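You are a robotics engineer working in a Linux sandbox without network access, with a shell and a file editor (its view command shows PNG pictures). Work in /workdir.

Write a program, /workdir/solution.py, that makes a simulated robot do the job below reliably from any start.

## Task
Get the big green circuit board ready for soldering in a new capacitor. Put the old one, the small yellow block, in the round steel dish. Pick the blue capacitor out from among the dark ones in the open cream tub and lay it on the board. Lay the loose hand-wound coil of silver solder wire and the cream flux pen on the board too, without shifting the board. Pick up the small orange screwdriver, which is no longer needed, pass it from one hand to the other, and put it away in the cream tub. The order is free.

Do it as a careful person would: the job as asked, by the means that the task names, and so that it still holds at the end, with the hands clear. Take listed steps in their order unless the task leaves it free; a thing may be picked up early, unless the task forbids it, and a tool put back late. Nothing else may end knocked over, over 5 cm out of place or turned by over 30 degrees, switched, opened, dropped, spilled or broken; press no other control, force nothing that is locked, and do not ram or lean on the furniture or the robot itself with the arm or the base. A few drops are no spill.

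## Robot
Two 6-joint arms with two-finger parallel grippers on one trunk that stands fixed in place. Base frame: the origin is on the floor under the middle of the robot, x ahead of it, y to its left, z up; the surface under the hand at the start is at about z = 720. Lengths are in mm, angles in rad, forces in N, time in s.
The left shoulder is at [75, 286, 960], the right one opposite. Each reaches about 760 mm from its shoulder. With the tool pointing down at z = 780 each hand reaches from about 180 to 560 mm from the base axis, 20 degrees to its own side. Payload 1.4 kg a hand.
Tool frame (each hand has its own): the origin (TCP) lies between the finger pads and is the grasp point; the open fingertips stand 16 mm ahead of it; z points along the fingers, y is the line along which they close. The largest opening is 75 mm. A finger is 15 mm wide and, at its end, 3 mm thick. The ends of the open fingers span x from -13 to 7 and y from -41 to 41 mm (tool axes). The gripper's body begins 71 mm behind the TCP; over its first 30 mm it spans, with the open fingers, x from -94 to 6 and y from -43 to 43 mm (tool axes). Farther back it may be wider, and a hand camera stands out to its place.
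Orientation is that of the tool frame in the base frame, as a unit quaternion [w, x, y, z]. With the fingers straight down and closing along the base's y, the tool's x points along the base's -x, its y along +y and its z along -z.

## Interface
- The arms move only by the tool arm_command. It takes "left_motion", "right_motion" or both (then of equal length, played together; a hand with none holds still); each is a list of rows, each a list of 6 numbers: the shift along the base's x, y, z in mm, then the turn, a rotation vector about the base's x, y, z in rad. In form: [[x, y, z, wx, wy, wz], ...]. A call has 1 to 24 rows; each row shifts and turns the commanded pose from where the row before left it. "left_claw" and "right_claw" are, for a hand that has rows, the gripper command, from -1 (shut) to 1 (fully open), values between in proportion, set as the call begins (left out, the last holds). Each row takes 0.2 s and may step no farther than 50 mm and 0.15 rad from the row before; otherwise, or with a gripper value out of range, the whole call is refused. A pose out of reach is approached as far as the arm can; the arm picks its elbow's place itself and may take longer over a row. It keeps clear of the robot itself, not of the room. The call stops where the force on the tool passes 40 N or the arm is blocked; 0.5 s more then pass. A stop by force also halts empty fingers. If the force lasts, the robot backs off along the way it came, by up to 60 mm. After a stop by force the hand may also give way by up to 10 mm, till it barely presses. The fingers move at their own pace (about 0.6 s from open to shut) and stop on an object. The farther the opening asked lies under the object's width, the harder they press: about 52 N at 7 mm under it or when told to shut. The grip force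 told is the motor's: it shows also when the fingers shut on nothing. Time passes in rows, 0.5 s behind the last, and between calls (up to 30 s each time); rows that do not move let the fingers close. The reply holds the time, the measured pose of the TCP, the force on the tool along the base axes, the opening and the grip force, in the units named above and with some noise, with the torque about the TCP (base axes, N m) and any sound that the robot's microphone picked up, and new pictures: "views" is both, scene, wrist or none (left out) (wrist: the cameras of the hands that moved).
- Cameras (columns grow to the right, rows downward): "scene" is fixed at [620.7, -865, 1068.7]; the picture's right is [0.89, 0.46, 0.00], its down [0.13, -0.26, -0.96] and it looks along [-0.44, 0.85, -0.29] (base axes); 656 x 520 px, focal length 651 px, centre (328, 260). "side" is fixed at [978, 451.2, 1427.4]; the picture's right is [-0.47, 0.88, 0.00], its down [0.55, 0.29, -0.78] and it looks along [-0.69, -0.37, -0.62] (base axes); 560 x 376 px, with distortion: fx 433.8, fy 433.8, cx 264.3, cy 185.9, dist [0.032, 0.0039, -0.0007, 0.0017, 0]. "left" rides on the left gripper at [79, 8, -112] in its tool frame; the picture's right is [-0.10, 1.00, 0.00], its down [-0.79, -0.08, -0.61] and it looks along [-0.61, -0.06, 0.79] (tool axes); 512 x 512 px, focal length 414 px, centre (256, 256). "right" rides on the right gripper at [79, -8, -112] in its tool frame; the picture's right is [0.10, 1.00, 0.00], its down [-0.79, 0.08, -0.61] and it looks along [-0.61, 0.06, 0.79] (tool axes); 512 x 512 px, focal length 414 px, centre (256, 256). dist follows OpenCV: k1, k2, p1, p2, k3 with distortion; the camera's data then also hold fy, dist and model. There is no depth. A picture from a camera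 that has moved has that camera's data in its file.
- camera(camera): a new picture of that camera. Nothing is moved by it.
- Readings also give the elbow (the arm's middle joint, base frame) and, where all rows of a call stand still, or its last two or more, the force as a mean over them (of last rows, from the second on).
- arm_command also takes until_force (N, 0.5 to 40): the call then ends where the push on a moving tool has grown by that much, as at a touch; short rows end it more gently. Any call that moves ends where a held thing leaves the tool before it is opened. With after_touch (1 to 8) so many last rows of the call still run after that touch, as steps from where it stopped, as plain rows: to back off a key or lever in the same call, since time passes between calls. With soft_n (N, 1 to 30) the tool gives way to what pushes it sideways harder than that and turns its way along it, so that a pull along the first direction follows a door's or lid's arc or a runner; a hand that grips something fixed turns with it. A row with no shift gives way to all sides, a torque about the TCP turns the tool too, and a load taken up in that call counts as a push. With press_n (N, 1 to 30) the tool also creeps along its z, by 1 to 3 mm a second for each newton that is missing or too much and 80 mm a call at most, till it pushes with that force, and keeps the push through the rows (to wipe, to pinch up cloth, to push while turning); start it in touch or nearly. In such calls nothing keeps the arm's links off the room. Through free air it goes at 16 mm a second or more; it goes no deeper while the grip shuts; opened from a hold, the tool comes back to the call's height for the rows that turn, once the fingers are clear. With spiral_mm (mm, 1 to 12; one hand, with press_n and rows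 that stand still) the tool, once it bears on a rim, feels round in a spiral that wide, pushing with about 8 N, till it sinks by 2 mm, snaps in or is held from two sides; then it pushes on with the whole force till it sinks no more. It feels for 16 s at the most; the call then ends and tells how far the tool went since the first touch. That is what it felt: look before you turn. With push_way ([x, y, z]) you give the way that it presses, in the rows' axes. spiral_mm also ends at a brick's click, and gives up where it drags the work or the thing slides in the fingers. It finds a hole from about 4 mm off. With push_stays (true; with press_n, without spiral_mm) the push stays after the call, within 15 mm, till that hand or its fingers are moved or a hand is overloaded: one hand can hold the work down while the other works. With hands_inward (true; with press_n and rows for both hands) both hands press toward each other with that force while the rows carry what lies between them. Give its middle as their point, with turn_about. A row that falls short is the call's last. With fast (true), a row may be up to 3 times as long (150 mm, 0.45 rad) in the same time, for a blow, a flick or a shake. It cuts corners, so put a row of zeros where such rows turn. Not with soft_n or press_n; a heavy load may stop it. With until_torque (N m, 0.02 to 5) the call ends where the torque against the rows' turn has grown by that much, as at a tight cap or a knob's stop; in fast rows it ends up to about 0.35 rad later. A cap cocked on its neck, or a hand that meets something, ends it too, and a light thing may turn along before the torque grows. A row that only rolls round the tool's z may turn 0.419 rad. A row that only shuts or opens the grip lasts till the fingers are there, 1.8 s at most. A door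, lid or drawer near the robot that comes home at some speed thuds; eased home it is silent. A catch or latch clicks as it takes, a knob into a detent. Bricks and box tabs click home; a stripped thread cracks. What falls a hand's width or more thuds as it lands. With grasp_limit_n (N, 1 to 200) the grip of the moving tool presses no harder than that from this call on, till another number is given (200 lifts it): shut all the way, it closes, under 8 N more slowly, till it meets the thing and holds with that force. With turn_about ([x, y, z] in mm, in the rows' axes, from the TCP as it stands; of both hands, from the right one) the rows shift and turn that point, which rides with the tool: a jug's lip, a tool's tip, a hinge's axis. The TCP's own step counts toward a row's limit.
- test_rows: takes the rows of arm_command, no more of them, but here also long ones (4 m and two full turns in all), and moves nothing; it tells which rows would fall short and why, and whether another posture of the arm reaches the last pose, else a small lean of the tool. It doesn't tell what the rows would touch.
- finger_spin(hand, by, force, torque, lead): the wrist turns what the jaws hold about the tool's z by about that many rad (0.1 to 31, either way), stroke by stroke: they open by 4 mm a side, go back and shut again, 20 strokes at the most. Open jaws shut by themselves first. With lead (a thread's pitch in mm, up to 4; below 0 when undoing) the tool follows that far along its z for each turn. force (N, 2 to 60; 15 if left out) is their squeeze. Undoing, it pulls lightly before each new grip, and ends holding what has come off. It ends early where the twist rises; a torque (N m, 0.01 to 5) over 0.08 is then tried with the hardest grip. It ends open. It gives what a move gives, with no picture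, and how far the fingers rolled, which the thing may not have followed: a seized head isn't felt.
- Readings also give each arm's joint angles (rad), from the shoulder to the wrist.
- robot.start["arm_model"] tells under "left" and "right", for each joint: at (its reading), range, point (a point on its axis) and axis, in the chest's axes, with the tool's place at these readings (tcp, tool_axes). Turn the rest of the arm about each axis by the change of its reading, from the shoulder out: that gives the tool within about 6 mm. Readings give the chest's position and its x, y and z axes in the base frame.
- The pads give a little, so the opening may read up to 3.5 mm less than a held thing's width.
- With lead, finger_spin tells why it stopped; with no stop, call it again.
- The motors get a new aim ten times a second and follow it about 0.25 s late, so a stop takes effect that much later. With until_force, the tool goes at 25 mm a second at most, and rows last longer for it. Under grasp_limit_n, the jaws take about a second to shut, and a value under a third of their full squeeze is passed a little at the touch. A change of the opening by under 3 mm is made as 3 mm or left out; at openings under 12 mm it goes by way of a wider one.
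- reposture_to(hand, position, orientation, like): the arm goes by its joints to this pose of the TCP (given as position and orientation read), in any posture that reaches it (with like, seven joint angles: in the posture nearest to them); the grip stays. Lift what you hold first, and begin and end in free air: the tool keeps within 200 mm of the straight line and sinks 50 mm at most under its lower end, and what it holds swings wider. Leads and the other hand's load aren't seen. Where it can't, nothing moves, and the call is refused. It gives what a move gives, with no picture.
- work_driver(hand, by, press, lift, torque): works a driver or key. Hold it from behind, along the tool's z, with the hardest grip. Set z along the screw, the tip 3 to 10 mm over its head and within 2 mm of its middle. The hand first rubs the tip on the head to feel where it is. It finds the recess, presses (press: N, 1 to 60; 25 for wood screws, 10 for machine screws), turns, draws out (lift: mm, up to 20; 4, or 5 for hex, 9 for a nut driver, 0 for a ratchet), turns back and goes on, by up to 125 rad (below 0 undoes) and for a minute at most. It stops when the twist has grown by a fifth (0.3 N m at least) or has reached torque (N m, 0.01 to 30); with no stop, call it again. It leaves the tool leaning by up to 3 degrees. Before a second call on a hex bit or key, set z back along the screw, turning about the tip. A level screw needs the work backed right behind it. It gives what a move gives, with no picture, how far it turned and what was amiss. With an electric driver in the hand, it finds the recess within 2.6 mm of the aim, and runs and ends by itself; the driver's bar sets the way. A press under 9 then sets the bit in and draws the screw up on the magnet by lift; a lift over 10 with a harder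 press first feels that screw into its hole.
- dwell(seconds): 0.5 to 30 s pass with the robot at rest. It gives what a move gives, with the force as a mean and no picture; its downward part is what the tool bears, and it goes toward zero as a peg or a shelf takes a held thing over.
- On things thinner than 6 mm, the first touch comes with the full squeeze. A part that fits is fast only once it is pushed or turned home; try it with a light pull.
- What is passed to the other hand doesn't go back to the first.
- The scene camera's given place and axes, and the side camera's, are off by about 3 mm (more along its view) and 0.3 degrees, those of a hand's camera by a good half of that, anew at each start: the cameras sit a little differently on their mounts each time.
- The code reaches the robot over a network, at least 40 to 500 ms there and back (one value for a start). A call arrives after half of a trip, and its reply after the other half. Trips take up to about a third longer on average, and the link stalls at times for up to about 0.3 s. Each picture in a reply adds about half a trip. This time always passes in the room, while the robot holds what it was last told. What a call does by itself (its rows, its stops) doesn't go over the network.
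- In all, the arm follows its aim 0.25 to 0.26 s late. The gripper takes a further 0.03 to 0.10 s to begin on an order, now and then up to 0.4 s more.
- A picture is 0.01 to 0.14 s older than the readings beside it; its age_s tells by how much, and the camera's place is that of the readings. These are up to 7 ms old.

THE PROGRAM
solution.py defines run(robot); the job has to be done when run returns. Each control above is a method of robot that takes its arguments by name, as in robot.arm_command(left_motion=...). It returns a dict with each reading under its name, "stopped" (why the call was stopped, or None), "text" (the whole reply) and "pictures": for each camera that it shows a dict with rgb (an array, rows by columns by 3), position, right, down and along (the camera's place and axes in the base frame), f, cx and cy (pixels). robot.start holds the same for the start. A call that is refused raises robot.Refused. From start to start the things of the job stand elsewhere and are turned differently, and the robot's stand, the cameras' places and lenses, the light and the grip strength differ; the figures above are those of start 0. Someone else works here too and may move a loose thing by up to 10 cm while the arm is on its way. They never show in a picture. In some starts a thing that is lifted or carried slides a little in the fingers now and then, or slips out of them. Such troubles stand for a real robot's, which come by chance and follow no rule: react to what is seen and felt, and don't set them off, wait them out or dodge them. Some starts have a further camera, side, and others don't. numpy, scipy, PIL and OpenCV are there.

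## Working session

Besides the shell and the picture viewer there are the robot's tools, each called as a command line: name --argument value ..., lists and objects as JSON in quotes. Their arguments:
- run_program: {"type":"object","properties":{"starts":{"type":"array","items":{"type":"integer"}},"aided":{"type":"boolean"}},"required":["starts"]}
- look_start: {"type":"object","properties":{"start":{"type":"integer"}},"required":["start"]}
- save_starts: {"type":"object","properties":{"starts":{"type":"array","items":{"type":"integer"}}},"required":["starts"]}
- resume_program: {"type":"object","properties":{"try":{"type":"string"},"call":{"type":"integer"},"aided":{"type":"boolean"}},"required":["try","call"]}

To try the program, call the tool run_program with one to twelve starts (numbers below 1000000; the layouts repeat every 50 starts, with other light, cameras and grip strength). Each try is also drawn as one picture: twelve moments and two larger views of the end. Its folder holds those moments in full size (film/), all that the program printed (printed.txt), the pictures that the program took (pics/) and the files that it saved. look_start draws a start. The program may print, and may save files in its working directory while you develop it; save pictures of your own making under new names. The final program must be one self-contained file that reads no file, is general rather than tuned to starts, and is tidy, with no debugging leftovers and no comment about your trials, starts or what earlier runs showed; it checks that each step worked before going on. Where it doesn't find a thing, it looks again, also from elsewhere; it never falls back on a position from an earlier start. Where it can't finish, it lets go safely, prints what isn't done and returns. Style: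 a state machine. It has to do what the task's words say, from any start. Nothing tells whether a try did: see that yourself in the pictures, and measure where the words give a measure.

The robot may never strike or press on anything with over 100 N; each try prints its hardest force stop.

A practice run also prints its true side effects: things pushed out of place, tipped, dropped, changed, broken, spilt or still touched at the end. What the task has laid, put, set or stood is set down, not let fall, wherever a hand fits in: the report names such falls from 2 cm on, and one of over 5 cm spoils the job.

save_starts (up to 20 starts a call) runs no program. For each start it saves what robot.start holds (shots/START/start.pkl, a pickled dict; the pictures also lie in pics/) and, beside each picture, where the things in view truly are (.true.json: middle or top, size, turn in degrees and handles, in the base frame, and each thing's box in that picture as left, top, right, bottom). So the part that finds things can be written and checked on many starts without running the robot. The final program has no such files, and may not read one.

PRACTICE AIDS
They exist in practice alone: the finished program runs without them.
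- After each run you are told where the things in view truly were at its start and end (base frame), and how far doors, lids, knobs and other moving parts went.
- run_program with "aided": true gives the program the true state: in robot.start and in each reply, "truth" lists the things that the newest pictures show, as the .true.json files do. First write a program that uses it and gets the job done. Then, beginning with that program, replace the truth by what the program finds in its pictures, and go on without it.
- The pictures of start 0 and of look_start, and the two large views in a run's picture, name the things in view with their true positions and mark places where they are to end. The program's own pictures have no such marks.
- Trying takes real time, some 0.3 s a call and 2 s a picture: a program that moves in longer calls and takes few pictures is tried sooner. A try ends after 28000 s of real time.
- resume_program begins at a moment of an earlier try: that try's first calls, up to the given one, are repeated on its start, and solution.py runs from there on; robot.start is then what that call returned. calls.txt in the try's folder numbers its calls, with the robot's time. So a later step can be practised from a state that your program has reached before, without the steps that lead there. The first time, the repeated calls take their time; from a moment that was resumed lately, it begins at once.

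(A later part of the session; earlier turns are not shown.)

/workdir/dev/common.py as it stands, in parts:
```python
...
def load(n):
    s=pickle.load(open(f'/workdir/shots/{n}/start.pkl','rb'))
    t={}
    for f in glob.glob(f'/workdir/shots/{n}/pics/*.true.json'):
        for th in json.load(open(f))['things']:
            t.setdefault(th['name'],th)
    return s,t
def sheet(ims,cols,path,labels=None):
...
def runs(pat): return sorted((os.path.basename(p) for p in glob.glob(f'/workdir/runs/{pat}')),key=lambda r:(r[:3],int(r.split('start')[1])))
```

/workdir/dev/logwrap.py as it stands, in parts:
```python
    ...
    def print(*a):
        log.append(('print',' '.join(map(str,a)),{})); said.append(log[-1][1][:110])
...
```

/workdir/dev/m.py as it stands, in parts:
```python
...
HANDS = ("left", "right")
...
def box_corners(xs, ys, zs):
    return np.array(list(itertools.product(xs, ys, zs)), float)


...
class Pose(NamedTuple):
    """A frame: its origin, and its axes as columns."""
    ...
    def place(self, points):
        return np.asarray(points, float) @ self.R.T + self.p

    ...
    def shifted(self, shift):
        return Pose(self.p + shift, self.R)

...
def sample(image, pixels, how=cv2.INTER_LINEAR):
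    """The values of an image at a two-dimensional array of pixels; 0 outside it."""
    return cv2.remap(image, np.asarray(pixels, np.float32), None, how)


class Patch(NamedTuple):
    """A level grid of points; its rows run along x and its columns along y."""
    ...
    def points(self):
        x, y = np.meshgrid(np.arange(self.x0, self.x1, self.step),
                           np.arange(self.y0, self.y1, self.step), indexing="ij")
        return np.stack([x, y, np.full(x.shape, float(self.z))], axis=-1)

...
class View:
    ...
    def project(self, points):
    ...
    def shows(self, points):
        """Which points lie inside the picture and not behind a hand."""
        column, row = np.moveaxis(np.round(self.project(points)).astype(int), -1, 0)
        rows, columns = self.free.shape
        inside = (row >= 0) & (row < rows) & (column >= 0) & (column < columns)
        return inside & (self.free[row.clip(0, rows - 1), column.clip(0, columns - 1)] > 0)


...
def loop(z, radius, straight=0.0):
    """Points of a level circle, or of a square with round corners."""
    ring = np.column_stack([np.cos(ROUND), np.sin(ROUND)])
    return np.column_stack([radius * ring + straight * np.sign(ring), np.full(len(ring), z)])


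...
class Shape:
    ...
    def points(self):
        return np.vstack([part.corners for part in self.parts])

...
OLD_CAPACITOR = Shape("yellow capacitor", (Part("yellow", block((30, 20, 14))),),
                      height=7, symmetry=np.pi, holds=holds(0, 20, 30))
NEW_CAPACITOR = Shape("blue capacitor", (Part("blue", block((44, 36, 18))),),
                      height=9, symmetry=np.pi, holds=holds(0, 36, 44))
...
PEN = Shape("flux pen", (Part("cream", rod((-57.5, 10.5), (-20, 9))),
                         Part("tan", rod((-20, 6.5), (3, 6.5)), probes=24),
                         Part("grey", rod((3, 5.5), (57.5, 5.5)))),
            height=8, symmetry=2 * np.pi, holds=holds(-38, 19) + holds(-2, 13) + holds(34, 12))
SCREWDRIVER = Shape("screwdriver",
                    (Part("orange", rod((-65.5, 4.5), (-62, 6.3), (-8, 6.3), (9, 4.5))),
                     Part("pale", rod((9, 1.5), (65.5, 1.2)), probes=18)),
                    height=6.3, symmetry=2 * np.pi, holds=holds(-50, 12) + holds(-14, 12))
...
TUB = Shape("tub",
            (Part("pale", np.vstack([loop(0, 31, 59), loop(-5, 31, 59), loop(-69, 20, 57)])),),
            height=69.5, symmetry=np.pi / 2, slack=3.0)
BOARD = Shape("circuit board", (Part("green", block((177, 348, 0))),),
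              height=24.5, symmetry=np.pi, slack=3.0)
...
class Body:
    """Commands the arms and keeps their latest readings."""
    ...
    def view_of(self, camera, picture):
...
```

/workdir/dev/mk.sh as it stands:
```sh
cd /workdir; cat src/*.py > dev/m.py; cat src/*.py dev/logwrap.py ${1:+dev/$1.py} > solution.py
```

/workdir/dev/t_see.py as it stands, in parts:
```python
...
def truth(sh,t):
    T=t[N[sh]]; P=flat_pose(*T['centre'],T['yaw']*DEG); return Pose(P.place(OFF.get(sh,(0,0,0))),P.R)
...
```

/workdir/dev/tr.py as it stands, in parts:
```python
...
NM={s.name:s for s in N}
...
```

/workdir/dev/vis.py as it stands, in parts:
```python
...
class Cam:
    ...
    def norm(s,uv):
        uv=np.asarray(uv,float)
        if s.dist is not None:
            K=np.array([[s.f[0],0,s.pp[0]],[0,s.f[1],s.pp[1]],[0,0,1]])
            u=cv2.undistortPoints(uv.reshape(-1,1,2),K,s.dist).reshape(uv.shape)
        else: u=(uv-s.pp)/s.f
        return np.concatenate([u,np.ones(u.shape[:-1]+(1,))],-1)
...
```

```bash
cd /workdir/runs; ls 026_start129 026_start133; ls 026_start129/pics | grep png | head -40 | tr '\n' ' '; echo; ls 026_start133/pics | grep png | head -64 | tr '\n' ' '; cat 026_start133/pics/$(ls 026_start133/pics | grep json | sed -n 7p); cat ../dev/common.py
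```

```text
026_start129:
calls.txt
film
film.png
pics
printed.txt
solution.py

026_start133:
calls.txt
film
film.png
pics
printed.txt
solution.py
000_left.png 000_right.png 000_scene.png 000_side.png 002_left.png 003_right.png 006_left.png 007_right.png 009_left.png 010_right.png 013_left.png 015_right.png 018_left.png 019_right.png 021_left.png 022_right.png 025_left.png 026_right.png 033_right.png 045_right.png 046_scene.png 047_side.png 061_right.png 065_right.png 067_right.png 070_right.png 071_left.png 072_right.png 073_scene.png 074_side.png 077_right.png 080_right.png 082_right.png 086_left.png 087_right.png 090_left.png 091_right.png 093_left.png 094_right.png 097_left.png 
000_left.png 000_right.png 000_scene.png 000_side.png 002_left.png 003_right.png 006_left.png 008_right.png 010_left.png 011_right.png 015_left.png 016_right.png 019_left.png 020_right.png 022_left.png 023_right.png 026_left.png 027_right.png 030_left.png 031_right.png 034_left.png 035_right.png 037_left.png 039_right.png 042_left.png 043_right.png 046_left.png 047_right.png 049_left.png 050_right.png 053_left.png 054_right.png 057_left.png 058_right.png 060_left.png 062_right.png 064_left.png 065_right.png 068_left.png 069_right.png 071_left.png 072_right.png 075_left.png 076_right.png 079_left.png 080_right.png 086_right.png 098_right.png 099_scene.png 100_side.png 112_right.png 116_right.png 118_right.png 120_right.png 121_left.png 122_right.png 123_scene.png 124_side.png 127_right.png 129_right.png 132_right.png 135_left.png 136_right.png 139_left.png {"position": [344.1, 118.4, 1026.7], "right": [0.5911, 0.8064, 0.0157], "down": [0.5172, -0.3939, 0.7598], "along": [0.619, -0.4411, -0.6499], "f": 413.5, "cx": 256.0, "cy": 256.0, "age_s": 0.111}import pickle, json, glob, os, numpy as np,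 cv2
def load(n):
    s=pickle.load(open(f'/workdir/shots/{n}/start.pkl','rb'))
    t={}
    for f in glob.glob(f'/workdir/shots/{n}/pics/*.true.json'):
        for th in json.load(open(f))['things']:
            t.setdefault(th['name'],th)
    return s,t
def sheet(ims,cols,path,labels=None):
    h=max(i.shape[0] for i in ims); w=max(i.shape[1] for i in ims)
    rows=(len(ims)+cols-1)//cols
    S=np.zeros((rows*h,cols*w,3),np.uint8)
    for k,i in enumerate(ims):
        if i.ndim==2: i=np.dstack([i]*3)
        i=np.ascontiguousarray(i.astype(np.uint8))
        if labels is not None: 
            i=i.copy(); cv2.putText(i,str(labels[k]),(4,16),0,0.55,(255,255,0),1)
        S[k//cols*h:k//cols*h+i.shape[0],k%cols*w:k%cols*w+i.shape[1]]=i
    cv2.imwrite(path,S[...,::-1])
np.set_printoptions(precision=1,suppress=True,linewidth=190)
def loadlog(run):
    L=pickle.load(open(f'/workdir/runs/{run}/log.pkl','rb'))
    for n,k,r in L:
        for p in r.get('pictures',{}).values():
            if p['rgb'].ndim<3: p['rgb']=cv2.imdecode(p['rgb'],1)
    return L
def surveyed(run,count=None):
    """calibrated views of a run (cached)"""
    import m
    L=loadlog(run); b=m.Body(type('R',(),{'start':L[0][2]})); path=f'/workdir/dev/cache/{run}.pkl'
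    def views():
        V=[]
        for i,(n,k,r) in enumerate(L):
            if 'left_position' in r: b.reply=r
            for c,p in r.get('pictures',{}).items():
                V.append(b.view_of(c,p)); V[-1].name=c; V[-1].index=i; V[-1].truth={t['name']:t for t in r.get('truth',[])}
        return V
    if not os.path.exists(path):
        V=views()[:18]; m.calibrate(list(b.arms.values()),V)
        pickle.dump(({h:a.errors for h,a in b.arms.items()},[v.play for v in V]),open(path,'wb'))
    E,P=pickle.load(open(path,'rb'))
    for h in E: b.arms[h].errors=E[h]
    V=views()
    for v,p in zip(V,P): v.play=p; v.update()
    return b,V[:count],load(int(run.split('start')[1])%50)[1]
def runs(pat): return sorted((os.path.basename(p) for p in glob.glob(f'/workdir/runs/{pat}')),key=lambda r:(r[:3],int(r.split('start')[1])))
```

View /workdir/runs/026_start133/film.png

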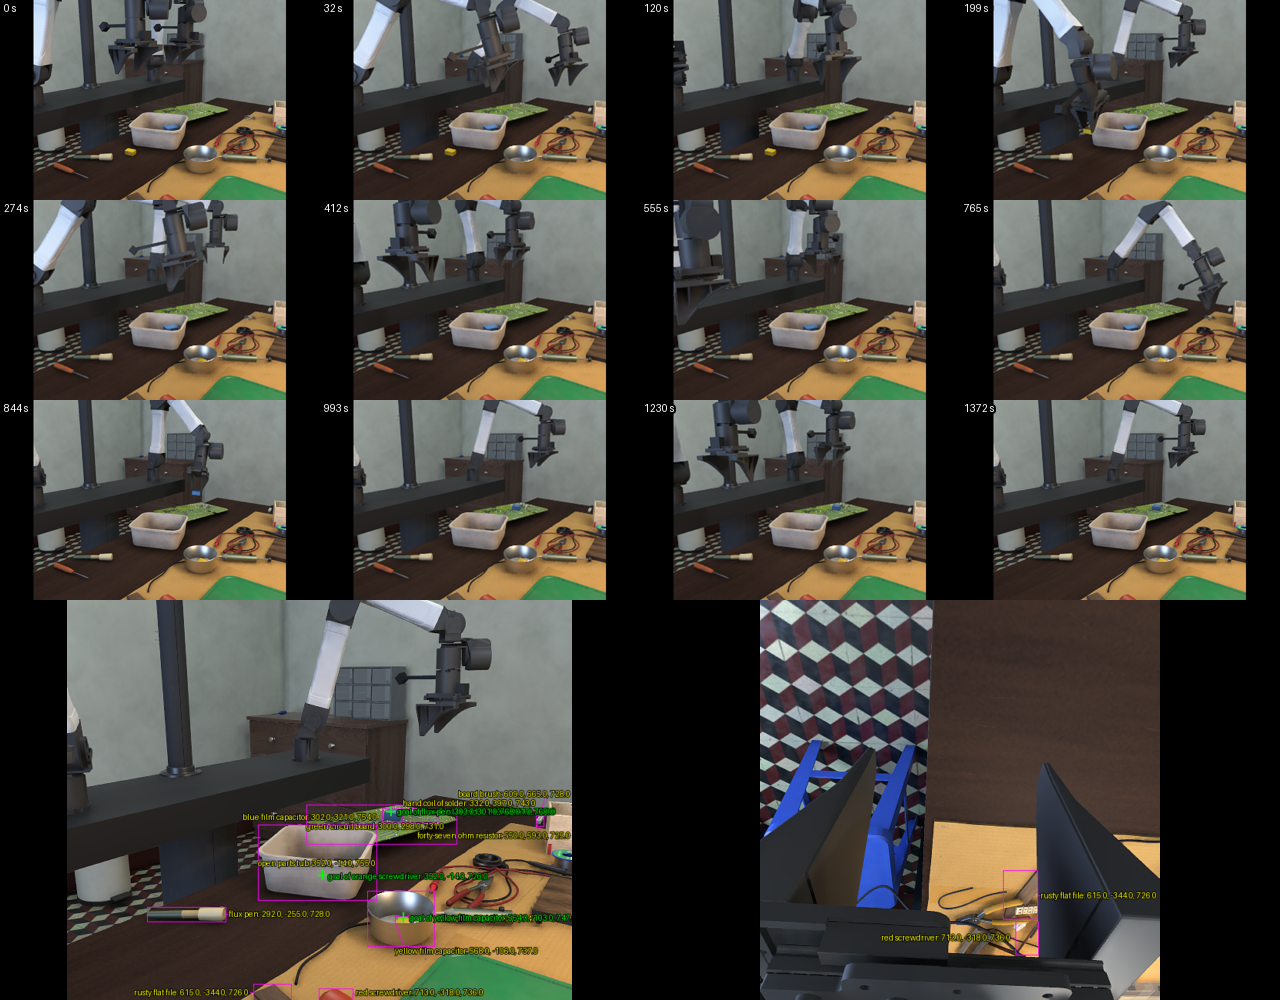

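```bash
cd /workdir/dev; python - <<'E'
from common import *
F=['026_start129/pics/033_right','026_start129/pics/061_right','026_start129/pics/065_right','026_start133/pics/086_right','026_start133/pics/116_right','026_start133/pics/016_right']
sheet([cv2.imread(f'/workdir/runs/{f}.png')[...,::-1] for f in F],3,'a.png',[f[9:] for f in F])
E
```

```text
(no output)
```

View /workdir/dev/a.png

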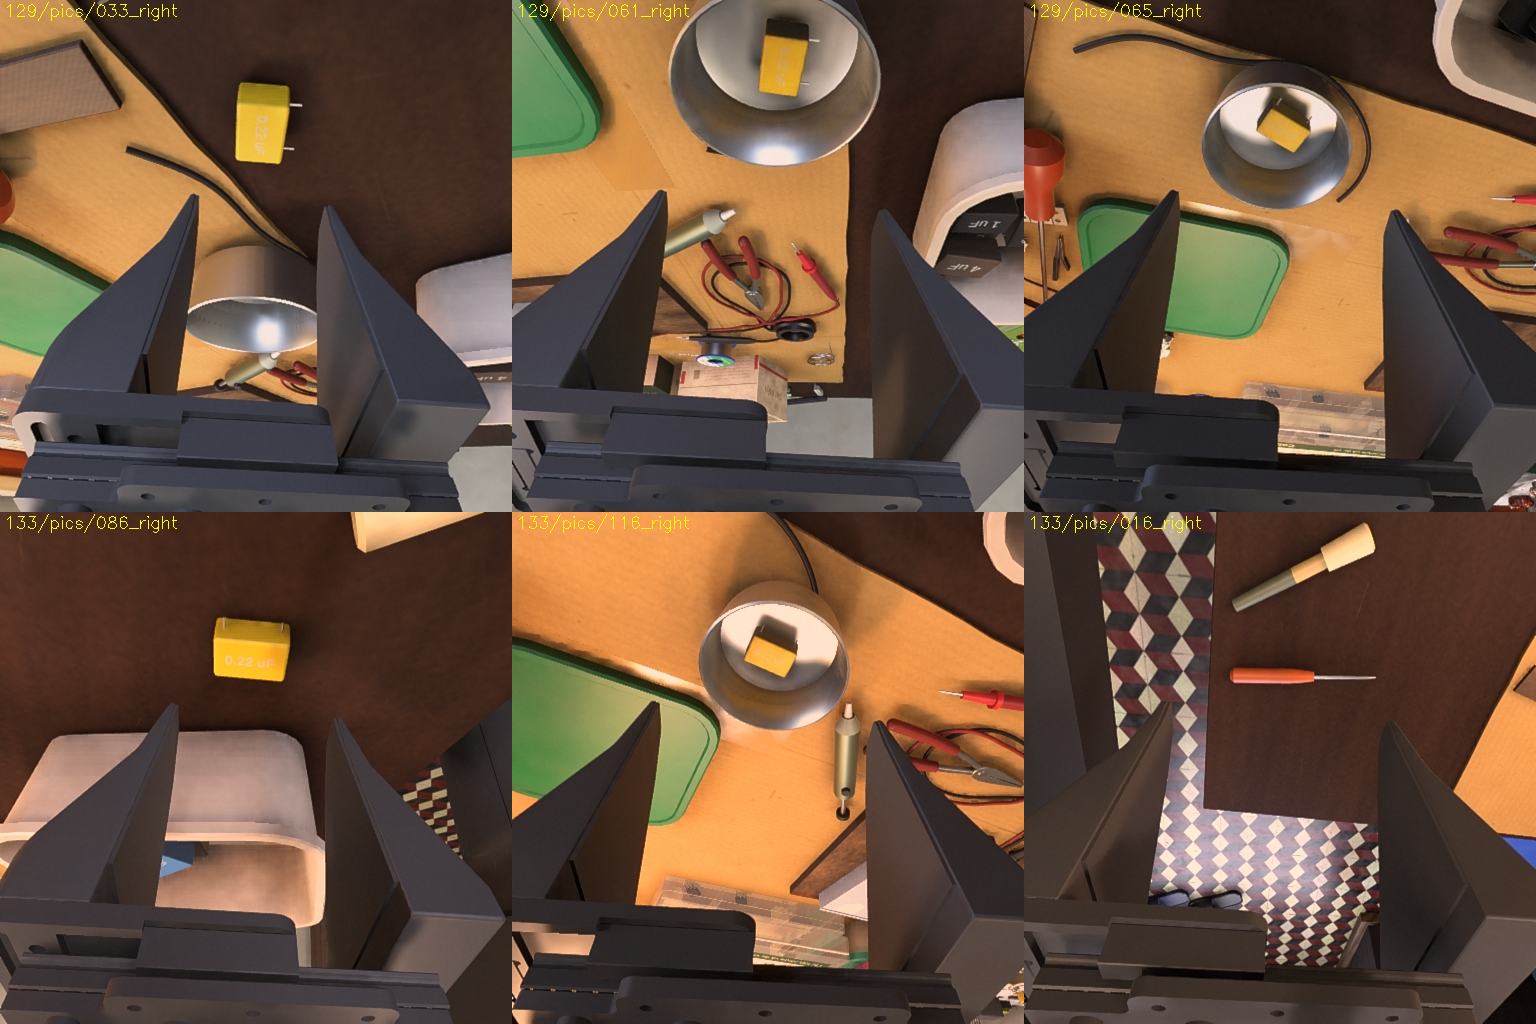

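```bash
cd /workdir; sh dev/mk.sh; echo "MAX_SETBACKS = 2" >> solution.py; ls shots | wc -l; cat dev/t_see.py | head -30
```

```text
36
from common import *; from m import *
import sys,time
N={OLD_CAPACITOR:'yellow film capacitor',NEW_CAPACITOR:'blue film capacitor',COIL:'hand coil of solder',PEN:'flux pen',SCREWDRIVER:'orange screwdriver',DISH:'steel dish',TUB:'open parts tub',BOARD:'green circuit board'}
OFF={COIL:(-24,1,0),DISH:(0,0,18),TUB:(0,0,34.5),BOARD:(0,0,13.5)}
def truth(sh,t):
    T=t[N[sh]]; P=flat_pose(*T['centre'],T['yaw']*DEG); return Pose(P.place(OFF.get(sh,(0,0,0))),P.R)
def err(sh,P,T):
    s=sh.symmetry or 1e-6
    return np.r_[P.p-T.p,((P.yaw-T.yaw+s/2)%s-s/2)/DEG]
if __name__=='__main__':
  D=[surveyed(r) for r in runs('007*')]
  for sh in N:
    print(sh.name); t0=time.time()
    for b,V,t in D:
        z={NEW_CAPACITOR:743,COIL:724,DISH:724}.get(sh,720); T=truth(sh,t)
        G=guesses(sh,V,lambda g:z)
        S=[fit(sh,V,g,freedom(20,4,0.1 if sh in(BOARD,DISH) else 0.03,0.5)) for g in G]
        i=np.argmin([np.linalg.norm(s.pose.p-T.p) for s in S]); o=[(round(s.agreement,2),round(s.amount,1)) for k,s in enumerate(S) if np.linalg.norm(s.pose.p-T.p)>12]
        print('  ',i,err(sh,S[i].pose,T),'%.2f %.1f'%S[i][1:],'other %.2f %.1f'%max(o+[(0,0)]))
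    print('  time',round((time.time()-t0)/10,1))
```

run_program --starts '[129,133]' --aided true

```text
start 129: the program ran to its end; ended at 453 s after 233 calls; force stops 0; side effects: none; picture: runs/027_start129/film.png
truly, at the start (base frame, mm): yellow film capacitor middle [469.0, -316.0, 727.0], turned 55.0 degrees; steel dish middle [537.0, -206.0, 744.0], turned 89.0 degrees; blue film capacitor middle [340.0, -49.0, 752.0], turned -49.0 degrees; green circuit board middle [336.0, 234.0, 731.0], turned 15.0 degrees; hand coil of solder middle [536.0, 289.0, 728.0], turned -92.0 degrees; flux pen middle [270.0, -336.0, 728.0], turned -147.0 degrees; orange screwdriver middle [425.0, -386.0, 726.0], turned 2.0 degrees; open parts tub middle [370.0, -80.0, 755.0], turned -90.0 degrees; black eight microfarad capacitor middle [329.0, -55.0, 733.0], turned -89.0 degrees; black point-three microfarad capacitor middle [371.0, -49.0, 732.0], turned -87.0 degrees; brown four microfarad capacitor middle [420.0, -44.0, 755.0], turned -17.0 degrees; brown five microfarad capacitor middle [417.0, -53.0, 734.0], turned -9.0 degrees; black one microfarad capacitor middle [419.0, -94.0, 752.0], turned -7.0 degrees; black one-point-five microfarad capacitor middle [351.0, -119.0, 730.0], turned 1.0 degrees; black two microfarad capacitor middle [423.0, -97.0, 733.0], turned -4.0 degrees; red test probe middle [530.0, 24.0, 731.0], turned -74.0 degrees
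truly, at the end (base frame, mm): yellow film capacitor middle [535.0, -207.0, 735.0], turned 74.0 degrees; steel dish middle [537.0, -206.0, 744.0], turned 89.0 degrees; blue film capacitor middle [319.0, 227.0, 755.0], turned -123.0 degrees; green circuit board middle [336.0, 234.0, 731.0], turned 15.0 degrees; hand coil of solder middle [288.0, 318.0, 757.0], turned -170.0 degrees; flux pen middle [372.0, 149.0, 748.0], turned 117.0 degrees; orange screwdriver middle [377.0, -100.0, 740.0], turned -14.0 degrees; open parts tub middle [370.0, -80.0, 755.0], turned -90.0 degrees; forty-seven ohm resistor middle [550.0, 543.0, 725.0], turned -82.0 degrees; green nine-volt battery middle [620.0, 548.0, 728.0], turned -100.0 degrees; rusty flat file middle [615.0, -394.0, 726.0], turned 164.0 degrees; copper wire coil middle [646.0, 386.0, 775.0], turned -72.0 degrees; board brush middle [609.0, 615.0, 728.0], turned 2.0 degrees; red screwdriver middle [713.0, -368.0, 736.0], turned -6.0 degrees; grey cable hank middle [648.0, 364.0, 749.0], turned -73.0 degrees; grey wire coil middle [652.0, 338.0, 775.0], turned -63.0 degrees
truly, parts that move: long-nose pliers handle turns from 0 (shut) to 32 (open) degrees: -0 at the start, -0 to -0 on the way, -0 at the end; wire strippers handle turns from 0 (shut) to 32 (open) degrees: -0 at the start, -0 to -0 on the way, -0 at the end
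272 MB 3 ['yellow capacitor: it is not seen where it was laid', 'yellow capacitor: the yellow capacitor is not in sight', 'Not done: laying the yellow capacitor down at the steel dish.']

start 133: the program ran to its end; ended at 594 s after 264 calls; force stops 0; side effects: none; picture: runs/027_start133/film.png
truly, at the start (base frame, mm): yellow film capacitor middle [353.0, -161.0, 727.0], turned -167.0 degrees; steel dish middle [564.0, -104.0, 747.0], turned -77.0 degrees; blue film capacitor middle [369.0, 26.0, 752.0], turned -117.0 degrees; green circuit board middle [300.0, 298.0, 731.0], turned 176.0 degrees; hand coil of solder middle [532.0, 427.0, 728.0], turned 62.0 degrees; flux pen middle [292.0, -255.0, 728.0], turned -146.0 degrees; orange screwdriver middle [310.0, -340.0, 726.0], turned 7.0 degrees; open parts tub middle [352.0, -14.0, 755.0], turned -157.0 degrees; black one microfarad capacitor middle [359.0, -65.0, 752.0], turned -75.0 degrees; brown four microfarad capacitor middle [405.0, -46.0, 755.0], turned -85.0 degrees; black two microfarad capacitor middle [356.0, -69.0, 733.0], turned -72.0 degrees; black eight microfarad capacitor middle [360.0, 33.0, 733.0], turned -157.0 degrees; brown five microfarad capacitor middle [395.0, -47.0, 734.0], turned -77.0 degrees; black one-point-five microfarad capacitor middle [309.0, -11.0, 730.0], turned -67.0 degrees; black point-three microfarad capacitor middle [381.0, -3.0, 732.0], turned -155.0 degrees; black wire offcut middle [523.0, -164.0, 726.0]
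truly, at the end (base frame, mm): yellow film capacitor middle [568.0, -105.0, 737.0], turned 90.0 degrees; steel dish middle [564.0, -104.0, 747.0], turned -77.0 degrees; blue film capacitor middle [301.0, 320.0, 754.0], turned 110.0 degrees; green circuit board middle [300.0, 298.0, 731.0], turned 176.0 degrees; hand coil of solder middle [331.0, 396.0, 743.0], turned 7.0 degrees; flux pen middle [292.0, -255.0, 728.0], turned -146.0 degrees; orange screwdriver middle [334.0, -25.0, 729.0], turned -84.0 degrees; open parts tub middle [352.0, -14.0, 755.0], turned -157.0 degrees; forty-seven ohm resistor middle [550.0, 593.0, 725.0], turned -82.0 degrees; copper wire coil middle [646.0, 436.0, 775.0], turned -72.0 degrees; green nine-volt battery middle [620.0, 598.0, 728.0], turned -100.0 degrees; grey wire coil middle [652.0, 388.0, 775.0], turned -63.0 degrees; grey cable hank middle [648.0, 414.0, 749.0], turned -73.0 degrees; rusty flat file middle [615.0, -344.0, 726.0], turned 164.0 degrees; board brush middle [609.0, 665.0, 728.0], turned 2.0 degrees; red screwdriver middle [713.0, -318.0, 736.0], turned -6.0 degrees
truly, parts that move: long-nose pliers handle turns from 0 (shut) to 32 (open) degrees: -0 at the start, -0 to -0 on the way, -0 at the end; solder pump button slides from 0 (shut) to 3 (open) mm: -0 at the start, -0 to -0 on the way, -0 at the end
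411 MB 4 ['flux pen: the flux pen is not in sight', 'screwdriver: it has shifted', 'Not done: laying the flux pen down at the circuit board.']
```

save_starts --starts '[150,151,152,153,154,155,156,157,158,159,160,161,162,163,164,165,166,167,168,169]'

```text
shots/150: start.pkl, pics/000_scene.true.json, pics/000_right.true.json, pics/000_left.true.json, pics/000_side.true.json
shots/151: start.pkl, pics/000_scene.true.json, pics/000_right.true.json, pics/000_left.true.json, pics/000_side.true.json
shots/152: start.pkl, pics/000_scene.true.json, pics/000_right.true.json, pics/000_left.true.json, pics/000_side.true.json
shots/153: start.pkl, pics/000_scene.true.json, pics/000_right.true.json, pics/000_left.true.json, pics/000_side.true.json
shots/154: start.pkl, pics/000_scene.true.json, pics/000_right.true.json, pics/000_left.true.json, pics/000_side.true.json
shots/155: start.pkl, pics/000_scene.true.json, pics/000_right.true.json, pics/000_left.true.json, pics/000_side.true.json
shots/156: start.pkl, pics/000_scene.true.json, pics/000_right.true.json, pics/000_left.true.json, pics/000_side.true.json
shots/157: start.pkl, pics/000_scene.true.json, pics/000_right.true.json, pics/000_left.true.json, pics/000_side.true.json
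shots/158: start.pkl, pics/000_scene.true.json, pics/000_right.true.json, pics/000_left.true.json, pics/000_side.true.json
shots/159: start.pkl, pics/000_scene.true.json, pics/000_right.true.json, pics/000_left.true.json, pics/000_side.true.json
shots/160: start.pkl, pics/000_scene.true.json, pics/000_right.true.json, pics/000_left.true.json, pics/000_side.true.json
shots/161: start.pkl, pics/000_scene.true.json, pics/000_right.true.json, pics/000_left.true.json, pics/000_side.true.json
shots/162: start.pkl, pics/000_scene.true.json, pics/000_right.true.json, pics/000_left.true.json, pics/000_side.true.json
shots/163: start.pkl, pics/000_scene.true.json, pics/000_right.true.json, pics/000_left.true.json, pics/000_side.true.json
shots/164: start.pkl, pics/000_scene.true.json, pics/000_right.true.json, pics/000_left.true.json, pics/000_side.true.json
shots/165: start.pkl, pics/000_scene.true.json, pics/000_right.true.json, pics/000_left.true.json, pics/000_side.true.json
shots/166: start.pkl, pics/000_scene.true.json, pics/000_right.true.json, pics/000_left.true.json, pics/000_side.true.json
shots/167: start.pkl, pics/000_scene.true.json, pics/000_right.true.json, pics/000_left.true.json, pics/000_side.true.json
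shots/168: start.pkl, pics/000_scene.true.json, pics/000_right.true.json, pics/000_left.true.json, pics/000_side.true.json
shots/169: start.pkl, pics/000_scene.true.json, pics/000_right.true.json, pics/000_left.true.json, pics/000_side.true.json
```

```bash
cd /workdir/dev; cat > t_col.py <<'E'
# cache of each start's survey views (+ later ones) with believed poses; colours of the parts
from tr import *
import m
def latest():
    R={}
    for run in runs('0*'):
        if int(run[:3])>=10 and os.path.exists(f'/workdir/runs/{run}/log.pkl'): R[int(run.split('start')[1])]=run
    return R
def views_of(run,only_survey=True):
    L=pickle.load(open(f'/workdir/runs/{run}/log.pkl','rb'))
    st=next((k for n,k,r in L if n=='state' and k['name']=='choose'),None)
    if st is None or 'cams' not in st: return None
    T={}
    for n,k,r in L[:30]:
        for t in r.get('truth',[]): T.setdefault(t['name'],t)
    b=m.Body(type('R',(),{'start':L[0][2]})); V=[]
    for h in HANDS: b.arms[h].errors=st['errors'][h]
    b.camera_errors=st['cams']; cur=None
    for n,k,r in L:
        if n=='state':
            cur=k
            if k is st and only_survey: break
        if 'left_position' in r: b.reply=r
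        for c,p in r.get('pictures',{}).items():
            V.append(b.view_of(c,dict(p,rgb=cv2.imdecode(p['rgb'],1)))); V[-1].name=c; V[-1].state=cur; V[-1].reply=r
    from t_see import truth
    P={NM[n]:Pose(*p) for n,p in st['poses'].items()}; TT={s:truth(s,T) for s in N}
    off=np.median([P[s].p-TT[s].p for s in P],axis=0)
    for s in N:
        if s not in P or np.linalg.norm(P[s].p-off-TT[s].p)>15: P[s]=TT[s].shifted(off)
    return b,V,P
line=lambda a,b:np.outer(np.linspace(a,b,12),[1,0,0])
SP={'yellow':(OLD_CAPACITOR,box_corners((-9,0,9),(-5,0,5),(7,))),'blue':(NEW_CAPACITOR,box_corners((-12,0,12),(-10,0,10),(9,))),
    'cream':(PEN,line(-50,-27)),'tan':(PEN,line(-13,-3)),'grey':(PEN,line(10,50)),'orange':(SCREWDRIVER,line(-55,-5)),
    'rim':(TUB,loop(0,29,57)),'green':(BOARD,box_corners(np.linspace(-70,70,6),np.linspace(-150,150,10),(0,)))}
if __name__=='__main__':
    D=[]
    for s,run in latest().items():
        r=views_of(run)
        if not r: continue
        b,V,P=r
        for i,v in enumerate(V):
            sm=cv2.GaussianBlur(v.rgb,(0,0),0.7); e=dict(start=s,i=i,cam=v.name)
            for n,(sh,pts) in SP.items():
                p=P[sh].place(pts); ok=v.shows(p)
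                if ok.sum()>=8: e[n]=np.median(sample(sm,v.project(p[ok])[None])[0],axis=0)
            g=Patch(250,700,-500,500,720,6).points().reshape(-1,3); g=g[v.shows(g)]
            if len(g):
                c=sample(sm,v.project(g)[None]); h,sa,va=cv2.cvtColor(c.astype(np.float32)/255,cv2.COLOR_RGB2HSV)[0].T
                for n,ok in (('paper',(h>20)&(h<50)&(sa>.35)&(va>.5)),('table',((h<40)|(h>330))&(sa>.15)&(va<.36)&(va>.08))):
                    if ok.sum()>150: e[n]=np.median(c[0][ok],axis=0)
            if v.arm: e['hand']=np.median(sm[430:500,60:400].reshape(-1,3),axis=0)
            e['mean']=v.rgb.reshape(-1,3).mean(0)
            D.append(e)
    pickle.dump(D,open('col.pkl','wb')); print(len(D),len({e['start'] for e in D}))
E
time python t_col.py
cat > t_col2.py <<'E'
from common import *; import colorsys
D=pickle.load(open('col.pkl','rb'))
hs=lambda c:(lambda h,s,v:'%3.0f %.2f %.2f'%(h*360,s,v))(*colorsys.rgb_to_hsv(*c/255))
for s in (133,129,120):
  for cam in ('right','left'):
    for e in [e for e in D if e['start']==s and e['cam']==cam][:8 if s==133 else 4]:
        print(s,cam[0],'%2d'%e['i'],*['%s %s|'%(n[:3],hs(e[n]) if n in e else ' '*13) for n in('yellow','cream','grey','rim','paper','table','hand','mean')])
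E
python t_col2.py
```

```text
1940 100
133 r  1 yel  40 0.82 1.00| cre  30 0.49 0.81| gre              | rim  23 0.39 0.91| pap  28 0.66 0.81| tab  17 0.57 0.24| han  20 0.31 0.15| mea  25 0.49 0.36|
133 r  5 yel              | cre  34 0.40 1.00| gre              | rim              | pap  28 0.66 0.92| tab  17 0.56 0.28| han  20 0.28 0.17| mea  16 0.37 0.34|
133 r  7 yel  48 0.73 1.00| cre  38 0.35 1.00| gre              | rim              | pap  29 0.65 1.00| tab  16 0.56 0.31| han 352 0.09 0.33| mea  19 0.38 0.36|
133 r  9 yel              | cre              | gre              | rim              | pap  27 0.66 0.96| tab  17 0.56 0.32| han   7 0.17 0.18| mea  23 0.48 0.44|
133 r 11 yel              | cre  36 0.40 1.00| gre  36 0.34 0.54| rim              | pap  27 0.66 0.96| tab  16 0.53 0.27| han  21 0.33 0.24| mea  18 0.36 0.34|
133 r 13 yel              | cre              | gre              | rim              | pap  27 0.67 0.95| tab  18 0.58 0.29| han  16 0.24 0.18| mea  28 0.54 0.54|
133 r 15 yel              | cre              | gre              | rim  20 0.35 0.92| pap  28 0.64 0.83| tab  18 0.62 0.28| han 330 0.11 0.22| mea  26 0.45 0.47|
133 r 17 yel  40 0.78 1.00| cre              | gre              | rim  22 0.34 0.89| pap  30 0.52 0.68| tab  17 0.58 0.26| han   7 0.11 0.28| mea  23 0.39 0.32|
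133 l  2 yel              | cre              | gre              | rim  34 0.13 0.69| pap  35 0.54 0.66| tab  19 0.37 0.20| han 210 0.11 0.14| mea  46 0.28 0.31|
133 l  4 yel  34 0.22 0.50| cre  44 0.33 0.52| gre  87 0.17 0.25| rim  29 0.10 0.72| pap  35 0.54 0.74| tab  15 0.30 0.21| han 120 0.03 0.13| mea  39 0.19 0.26|
133 l  6 yel              | cre              | gre              | rim              | pap  34 0.53 0.71| tab  13 0.32 0.22| han  90 0.07 0.12| mea  34 0.33 0.35|
133 l  8 yel              | cre              | gre              | rim              | pap  35 0.52 0.71| tab  20 0.34 0.21| han 220 0.08 0.15| mea  61 0.27 0.35|
133 l 10 yel              | cre              | gre              | rim              | pap  37 0.55 0.66| tab  17 0.38 0.18| han 215 0.19 0.24| mea  65 0.24 0.29|
133 l 12 yel              | cre              | gre              | rim              | pap  36 0.53 0.66| tab  18 0.38 0.21| han 210 0.11 0.15| mea  31 0.33 0.32|
133 l 14 yel              | cre              | gre              | rim              | pap  35 0.53 0.67| tab  18 0.36 0.22| han 120 0.04 0.10| mea  34 0.35 0.35|
133 l 16 yel              | cre              | gre              | rim              | pap  35 0.52 0.66| tab  19 0.33 0.19| han 180 0.07 0.11| mea  55 0.29 0.30|
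129 r  1 yel              | cre  40 0.21 1.00| gre  57 0.14 0.54| rim              | pap  31 0.56 0.95| tab  18 0.43 0.30| han 300 0.02 0.18| mea  15 0.23 0.34|
129 r  5 yel              | cre  36 0.29 0.92| gre              | rim              | pap  31 0.58 0.86| tab  17 0.45 0.25| han  20 0.07 0.17| mea  18 0.28 0.33|
129 r  7 yel  48 0.62 0.96| cre  35 0.24 0.95| gre  71 0.11 0.46| rim              | pap  31 0.57 0.86| tab  19 0.46 0.25| han 231 0.15 0.37| mea  13 0.20 0.32|
129 r  9 yel  46 0.66 0.93| cre              | gre              | rim              | pap  31 0.59 0.78| tab  18 0.46 0.23| han 255 0.09 0.17| mea  27 0.39 0.37|
129 l  2 yel              | cre              | gre              | rim  34 0.19 0.76| pap  35 0.58 0.71| tab  20 0.43 0.19| han  90 0.06 0.14| mea  46 0.33 0.30|
129 l  4 yel              | cre              | gre              | rim  34 0.18 0.73| pap  34 0.59 0.73| tab  20 0.40 0.18| han  75 0.12 0.13| mea  47 0.27 0.25|
129 l  6 yel  47 0.56 1.00| cre              | gre              | rim  34 0.20 0.86| pap  34 0.58 0.79| tab  23 0.43 0.24| han  72 0.14 0.14| mea  35 0.36 0.39|
129 l  8 yel              | cre              | gre              | rim              | pap  35 0.57 0.68| tab  21 0.42 0.19| han  60 0.03 0.13| mea  55 0.33 0.34|
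120 r  1 yel  49 0.79 0.84| cre  45 0.26 0.74| gre  87 0.15 0.41| rim  39 0.16 0.76| pap  36 0.55 0.69| tab  19 0.38 0.20| han 204 0.11 0.18| mea  35 0.28 0.32|
120 r  5 yel  50 0.72 0.91| cre  46 0.24 0.78| gre  89 0.14 0.45| rim              | pap  37 0.53 0.71| tab  22 0.37 0.20| han 195 0.10 0.16| mea  29 0.25 0.27|
120 r  7 yel  51 0.71 0.93| cre  47 0.27 0.85| gre  92 0.16 0.46| rim              | pap  37 0.53 0.74| tab  20 0.38 0.22| han 218 0.27 0.36| mea  23 0.13 0.29|
120 r  9 yel  49 0.76 0.91| cre              | gre              | rim              | pap  36 0.55 0.73| tab  20 0.38 0.22| han 212 0.22 0.24| mea  39 0.34 0.42|
120 l  2 yel              | cre              | gre              | rim  32 0.18 0.78| pap  34 0.56 0.67| tab  18 0.43 0.21| han 210 0.06 0.14| mea  36 0.31 0.32|
120 l  4 yel              | cre              | gre              | rim  30 0.17 0.76| pap  34 0.56 0.71| tab  20 0.42 0.22| han  90 0.06 0.13| mea  32 0.29 0.27|
120 l  6 yel              | cre              | gre              | rim              | pap  34 0.57 0.73| tab  19 0.40 0.24| han  60 0.11 0.11| mea  31 0.43 0.40|
120 l  8 yel              | cre              | gre              | rim              | pap  34 0.56 0.59| tab  19 0.42 0.18| han 180 0.03 0.12| mea  48 0.33 0.30|
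real	0m38.861s
user	0m37.358s
sys	0m2.104s
```

```bash
cd /workdir/dev; cat > t_col3.py <<'E'
from common import *; import collections
np.set_printoptions(precision=3)
D=pickle.load(open('col.pkl','rb')); G=collections.defaultdict(lambda:collections.defaultdict(list))
lr=lambda c:np.log(np.array([c[0]/c[1],c[2]/c[1],c[1]/255]))
for e in D:
    for n,c in e.items():
        if isinstance(c,np.ndarray) and c.max()<250 and c.min()>3: G[e['start'],e['cam']][n].append(lr(c))
M={k:{n:np.median(v,axis=0) for n,v in g.items()} for k,g in G.items()}
for cams in (('right',),('left',),('scene',),('side',)):
  print(cams)
  for n in ('yellow','cream','tan','grey','orange','blue','rim','green','paper','table','hand'):
    K=[k for k in M if k[1] in cams and n in M[k]]
    if len(K)<20: continue
    X=np.array([M[k][n] for k in K]); mad=lambda X:1.48*np.median(np.abs(X-np.median(X,0)),0)
    out='  %-7s %3d med %s sd %s'%(n,len(K),np.median(X,0).round(2),mad(X))
    for ref in ('table','paper','hand'):
        R=np.array([M[k][n]-M[k][ref] for k in K if ref in M[k]])
        if len(R): out+=' %s %s'%(ref[:3],mad(R))
    if cams==('right',) or n in('table','rim','paper'): print(out)
print(sorted((round(M[k]['table'][0]-M[k]['table'][1],2),k) for k in M if 'table' in M[k])[::-1][:6])
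print(sorted((round(M[k]['table'][0]-M[k]['table'][1],2),k) for k in M if 'table' in M[k])[:6])
E
python t_col3.py | sed 's/np.float64//g'
```

```text
('right',)
  yellow   76 med [ 0.1  -0.97 -0.18] sd [0.065 0.22  0.075] tab [0.052 0.216 0.061] pap [0.051 0.207 0.049] han [0.057 0.226 0.07 ]
  cream    94 med [ 0.06 -0.22 -0.17] sd [0.026 0.037 0.062] tab [0.019 0.032 0.064] pap [0.018 0.027 0.061] han [0.028 0.04  0.075]
  tan      99 med [ 0.11 -0.34 -0.31] sd [0.021 0.033 0.096] tab [0.015 0.027 0.057] pap [0.012 0.023 0.048] han [0.021 0.032 0.071]
  grey    100 med [-0.07 -0.14 -0.66] sd [0.028 0.027 0.12 ] tab [0.025 0.028 0.058] pap [0.026 0.028 0.063] han [0.023 0.031 0.078]
  orange  100 med [ 0.57 -0.42 -0.82] sd [0.04  0.03  0.118] tab [0.027 0.027 0.067] pap [0.026 0.029 0.061] han [0.032 0.03  0.086]
  blue     95 med [-0.42  0.3  -0.51] sd [0.033 0.026 0.122] tab [0.028 0.023 0.056] pap [0.019 0.026 0.054] han [0.026 0.03  0.094]
  rim      93 med [ 0.06 -0.1  -0.2 ] sd [0.023 0.02  0.086] tab [0.012 0.015 0.052] pap [0.007 0.013 0.049] han [0.017 0.018 0.07 ]
  green   100 med [-0.15 -0.67 -0.42] sd [0.026 0.115 0.102] tab [0.019 0.096 0.066] pap [0.02  0.109 0.063] han [0.024 0.093 0.067]
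  paper   100 med [ 0.25 -0.53 -0.46] sd [0.018 0.022 0.069] tab [0.01  0.012 0.041] pap [0. 0. 0.] han [0.016 0.02  0.04 ]
  table   100 med [ 0.3  -0.18 -1.71] sd [0.023 0.019 0.1  ] tab [0. 0. 0.] pap [0.01  0.012 0.041] han [0.016 0.021 0.054]
  hand    100 med [-0.08  0.1  -1.61] sd [0.027 0.026 0.074] tab [0.016 0.021 0.054] pap [0.016 0.02  0.04 ] han [0. 0. 0.]
('left',)
  rim      91 med [ 0.07 -0.11 -0.33] sd [0.021 0.021 0.083] tab [0.014 0.019 0.066] pap [0.007 0.008 0.048] han [0.011 0.01  0.068]
  paper   100 med [ 0.25 -0.55 -0.63] sd [0.02  0.025 0.053] tab [0.012 0.014 0.055] pap [0. 0. 0.] han [0.015 0.013 0.073]
  table   100 med [ 0.3  -0.2  -1.92] sd [0.02  0.029 0.102] tab [0. 0. 0.] pap [0.012 0.014 0.055] han [0.015 0.022 0.085]
('scene',)
  rim     100 med [ 0.07 -0.1  -0.46] sd [0.032 0.026 0.103] tab [0.024 0.042 0.08 ] pap [0.015 0.027 0.047]
  paper   100 med [ 0.27 -0.55 -0.7 ] sd [0.017 0.025 0.064] tab [0.019 0.025 0.042] pap [0. 0. 0.]
  table   100 med [ 0.34 -0.21 -2.04] sd [0.039 0.037 0.093] tab [0. 0. 0.] pap [0.019 0.025 0.042]
('side',)
  rim     100 med [ 0.07 -0.1  -0.47] sd [0.022 0.024 0.116] tab [0.021 0.032 0.072] pap [0.013 0.017 0.058]
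  paper   100 med [ 0.26 -0.55 -0.67] sd [0.022 0.027 0.077] tab [0.022 0.029 0.045] pap [0. 0. 0.]
  table   100 med [ 0.33 -0.21 -2.04] sd [0.033 0.041 0.093] tab [0. 0. 0.] pap [0.022 0.029 0.045]
[((0.84), (133, 'right')), ((0.75), (100, 'scene')), ((0.75), (52, 'side')), ((0.73), (61, 'scene')), ((0.72), (34, 'scene')), ((0.69), (120, 'scene'))]
[((0.35), (11, 'right')), ((0.35), (21, 'side')), ((0.35), (73, 'right')), ((0.36), (122, 'side')), ((0.37), (61, 'left')), ((0.38), (64, 'scene'))]
```

save_starts --starts '[170,171,172,173,174,175,176,177,178,179,180,181,182,183,184,185,229,233,279,283]'

```text
shots/170: start.pkl, pics/000_scene.true.json, pics/000_right.true.json, pics/000_left.true.json, pics/000_side.true.json
shots/171: start.pkl, pics/000_scene.true.json, pics/000_right.true.json, pics/000_left.true.json, pics/000_side.true.json
shots/172: start.pkl, pics/000_scene.true.json, pics/000_right.true.json, pics/000_left.true.json, pics/000_side.true.json
shots/173: start.pkl, pics/000_scene.true.json, pics/000_right.true.json, pics/000_left.true.json, pics/000_side.true.json
shots/174: start.pkl, pics/000_scene.true.json, pics/000_right.true.json, pics/000_left.true.json, pics/000_side.true.json
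shots/175: start.pkl, pics/000_scene.true.json, pics/000_right.true.json, pics/000_left.true.json, pics/000_side.true.json
shots/176: start.pkl, pics/000_scene.true.json, pics/000_right.true.json, pics/000_left.true.json, pics/000_side.true.json
shots/177: start.pkl, pics/000_scene.true.json, pics/000_right.true.json, pics/000_left.true.json, pics/000_side.true.json
shots/178: start.pkl, pics/000_scene.true.json, pics/000_right.true.json, pics/000_left.true.json, pics/000_side.true.json
shots/179: start.pkl, pics/000_scene.true.json, pics/000_right.true.json, pics/000_left.true.json, pics/000_side.true.json
shots/180: start.pkl, pics/000_scene.true.json, pics/000_right.true.json, pics/000_left.true.json, pics/000_side.true.json
shots/181: start.pkl, pics/000_scene.true.json, pics/000_right.true.json, pics/000_left.true.json, pics/000_side.true.json
shots/182: start.pkl, pics/000_scene.true.json, pics/000_right.true.json, pics/000_left.true.json, pics/000_side.true.json
shots/183: start.pkl, pics/000_scene.true.json, pics/000_right.true.json, pics/000_left.true.json, pics/000_side.true.json
shots/184: start.pkl, pics/000_scene.true.json, pics/000_right.true.json, pics/000_left.true.json, pics/000_side.true.json
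shots/185: start.pkl, pics/000_scene.true.json, pics/000_right.true.json, pics/000_left.true.json, pics/000_side.true.json
shots/229: start.pkl, pics/000_scene.true.json, pics/000_right.true.json, pics/000_left.true.json, pics/000_side.true.json
shots/233: start.pkl, pics/000_scene.true.json, pics/000_right.true.json, pics/000_left.true.json, pics/000_side.true.json
shots/279: start.pkl, pics/000_scene.true.json, pics/000_right.true.json, pics/000_left.true.json, pics/000_side.true.json
shots/283: start.pkl, pics/000_scene.true.json, pics/000_right.true.json, pics/000_left.true.json, pics/000_side.true.json
```

save_starts --starts '[200,201,202,203,204,205,206,207,208,209,210,211,212,213,214,215,216,217,218,219]'

```text
shots/200: start.pkl, pics/000_scene.true.json, pics/000_right.true.json, pics/000_left.true.json, pics/000_side.true.json
shots/201: start.pkl, pics/000_scene.true.json, pics/000_right.true.json, pics/000_left.true.json, pics/000_side.true.json
shots/202: start.pkl, pics/000_scene.true.json, pics/000_right.true.json, pics/000_left.true.json, pics/000_side.true.json
shots/203: start.pkl, pics/000_scene.true.json, pics/000_right.true.json, pics/000_left.true.json, pics/000_side.true.json
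shots/204: start.pkl, pics/000_scene.true.json, pics/000_right.true.json, pics/000_left.true.json, pics/000_side.true.json
shots/205: start.pkl, pics/000_scene.true.json, pics/000_right.true.json, pics/000_left.true.json, pics/000_side.true.json
shots/206: start.pkl, pics/000_scene.true.json, pics/000_right.true.json, pics/000_left.true.json, pics/000_side.true.json
shots/207: start.pkl, pics/000_scene.true.json, pics/000_right.true.json, pics/000_left.true.json, pics/000_side.true.json
shots/208: start.pkl, pics/000_scene.true.json, pics/000_right.true.json, pics/000_left.true.json, pics/000_side.true.json
shots/209: start.pkl, pics/000_scene.true.json, pics/000_right.true.json, pics/000_left.true.json, pics/000_side.true.json
shots/210: start.pkl, pics/000_scene.true.json, pics/000_right.true.json, pics/000_left.true.json, pics/000_side.true.json
shots/211: start.pkl, pics/000_scene.true.json, pics/000_right.true.json, pics/000_left.true.json, pics/000_side.true.json
shots/212: start.pkl, pics/000_scene.true.json, pics/000_right.true.json, pics/000_left.true.json, pics/000_side.true.json
shots/213: start.pkl, pics/000_scene.true.json, pics/000_right.true.json, pics/000_left.true.json, pics/000_side.true.json
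shots/214: start.pkl, pics/000_scene.true.json, pics/000_right.true.json, pics/000_left.true.json, pics/000_side.true.json
shots/215: start.pkl, pics/000_scene.true.json, pics/000_right.true.json, pics/000_left.true.json, pics/000_side.true.json
shots/216: start.pkl, pics/000_scene.true.json, pics/000_right.true.json, pics/000_left.true.json, pics/000_side.true.json
shots/217: start.pkl, pics/000_scene.true.json, pics/000_right.true.json, pics/000_left.true.json, pics/000_side.true.json
shots/218: start.pkl, pics/000_scene.true.json, pics/000_right.true.json, pics/000_left.true.json, pics/000_side.true.json
shots/219: start.pkl, pics/000_scene.true.json, pics/000_right.true.json, pics/000_left.true.json, pics/000_side.true.json
```

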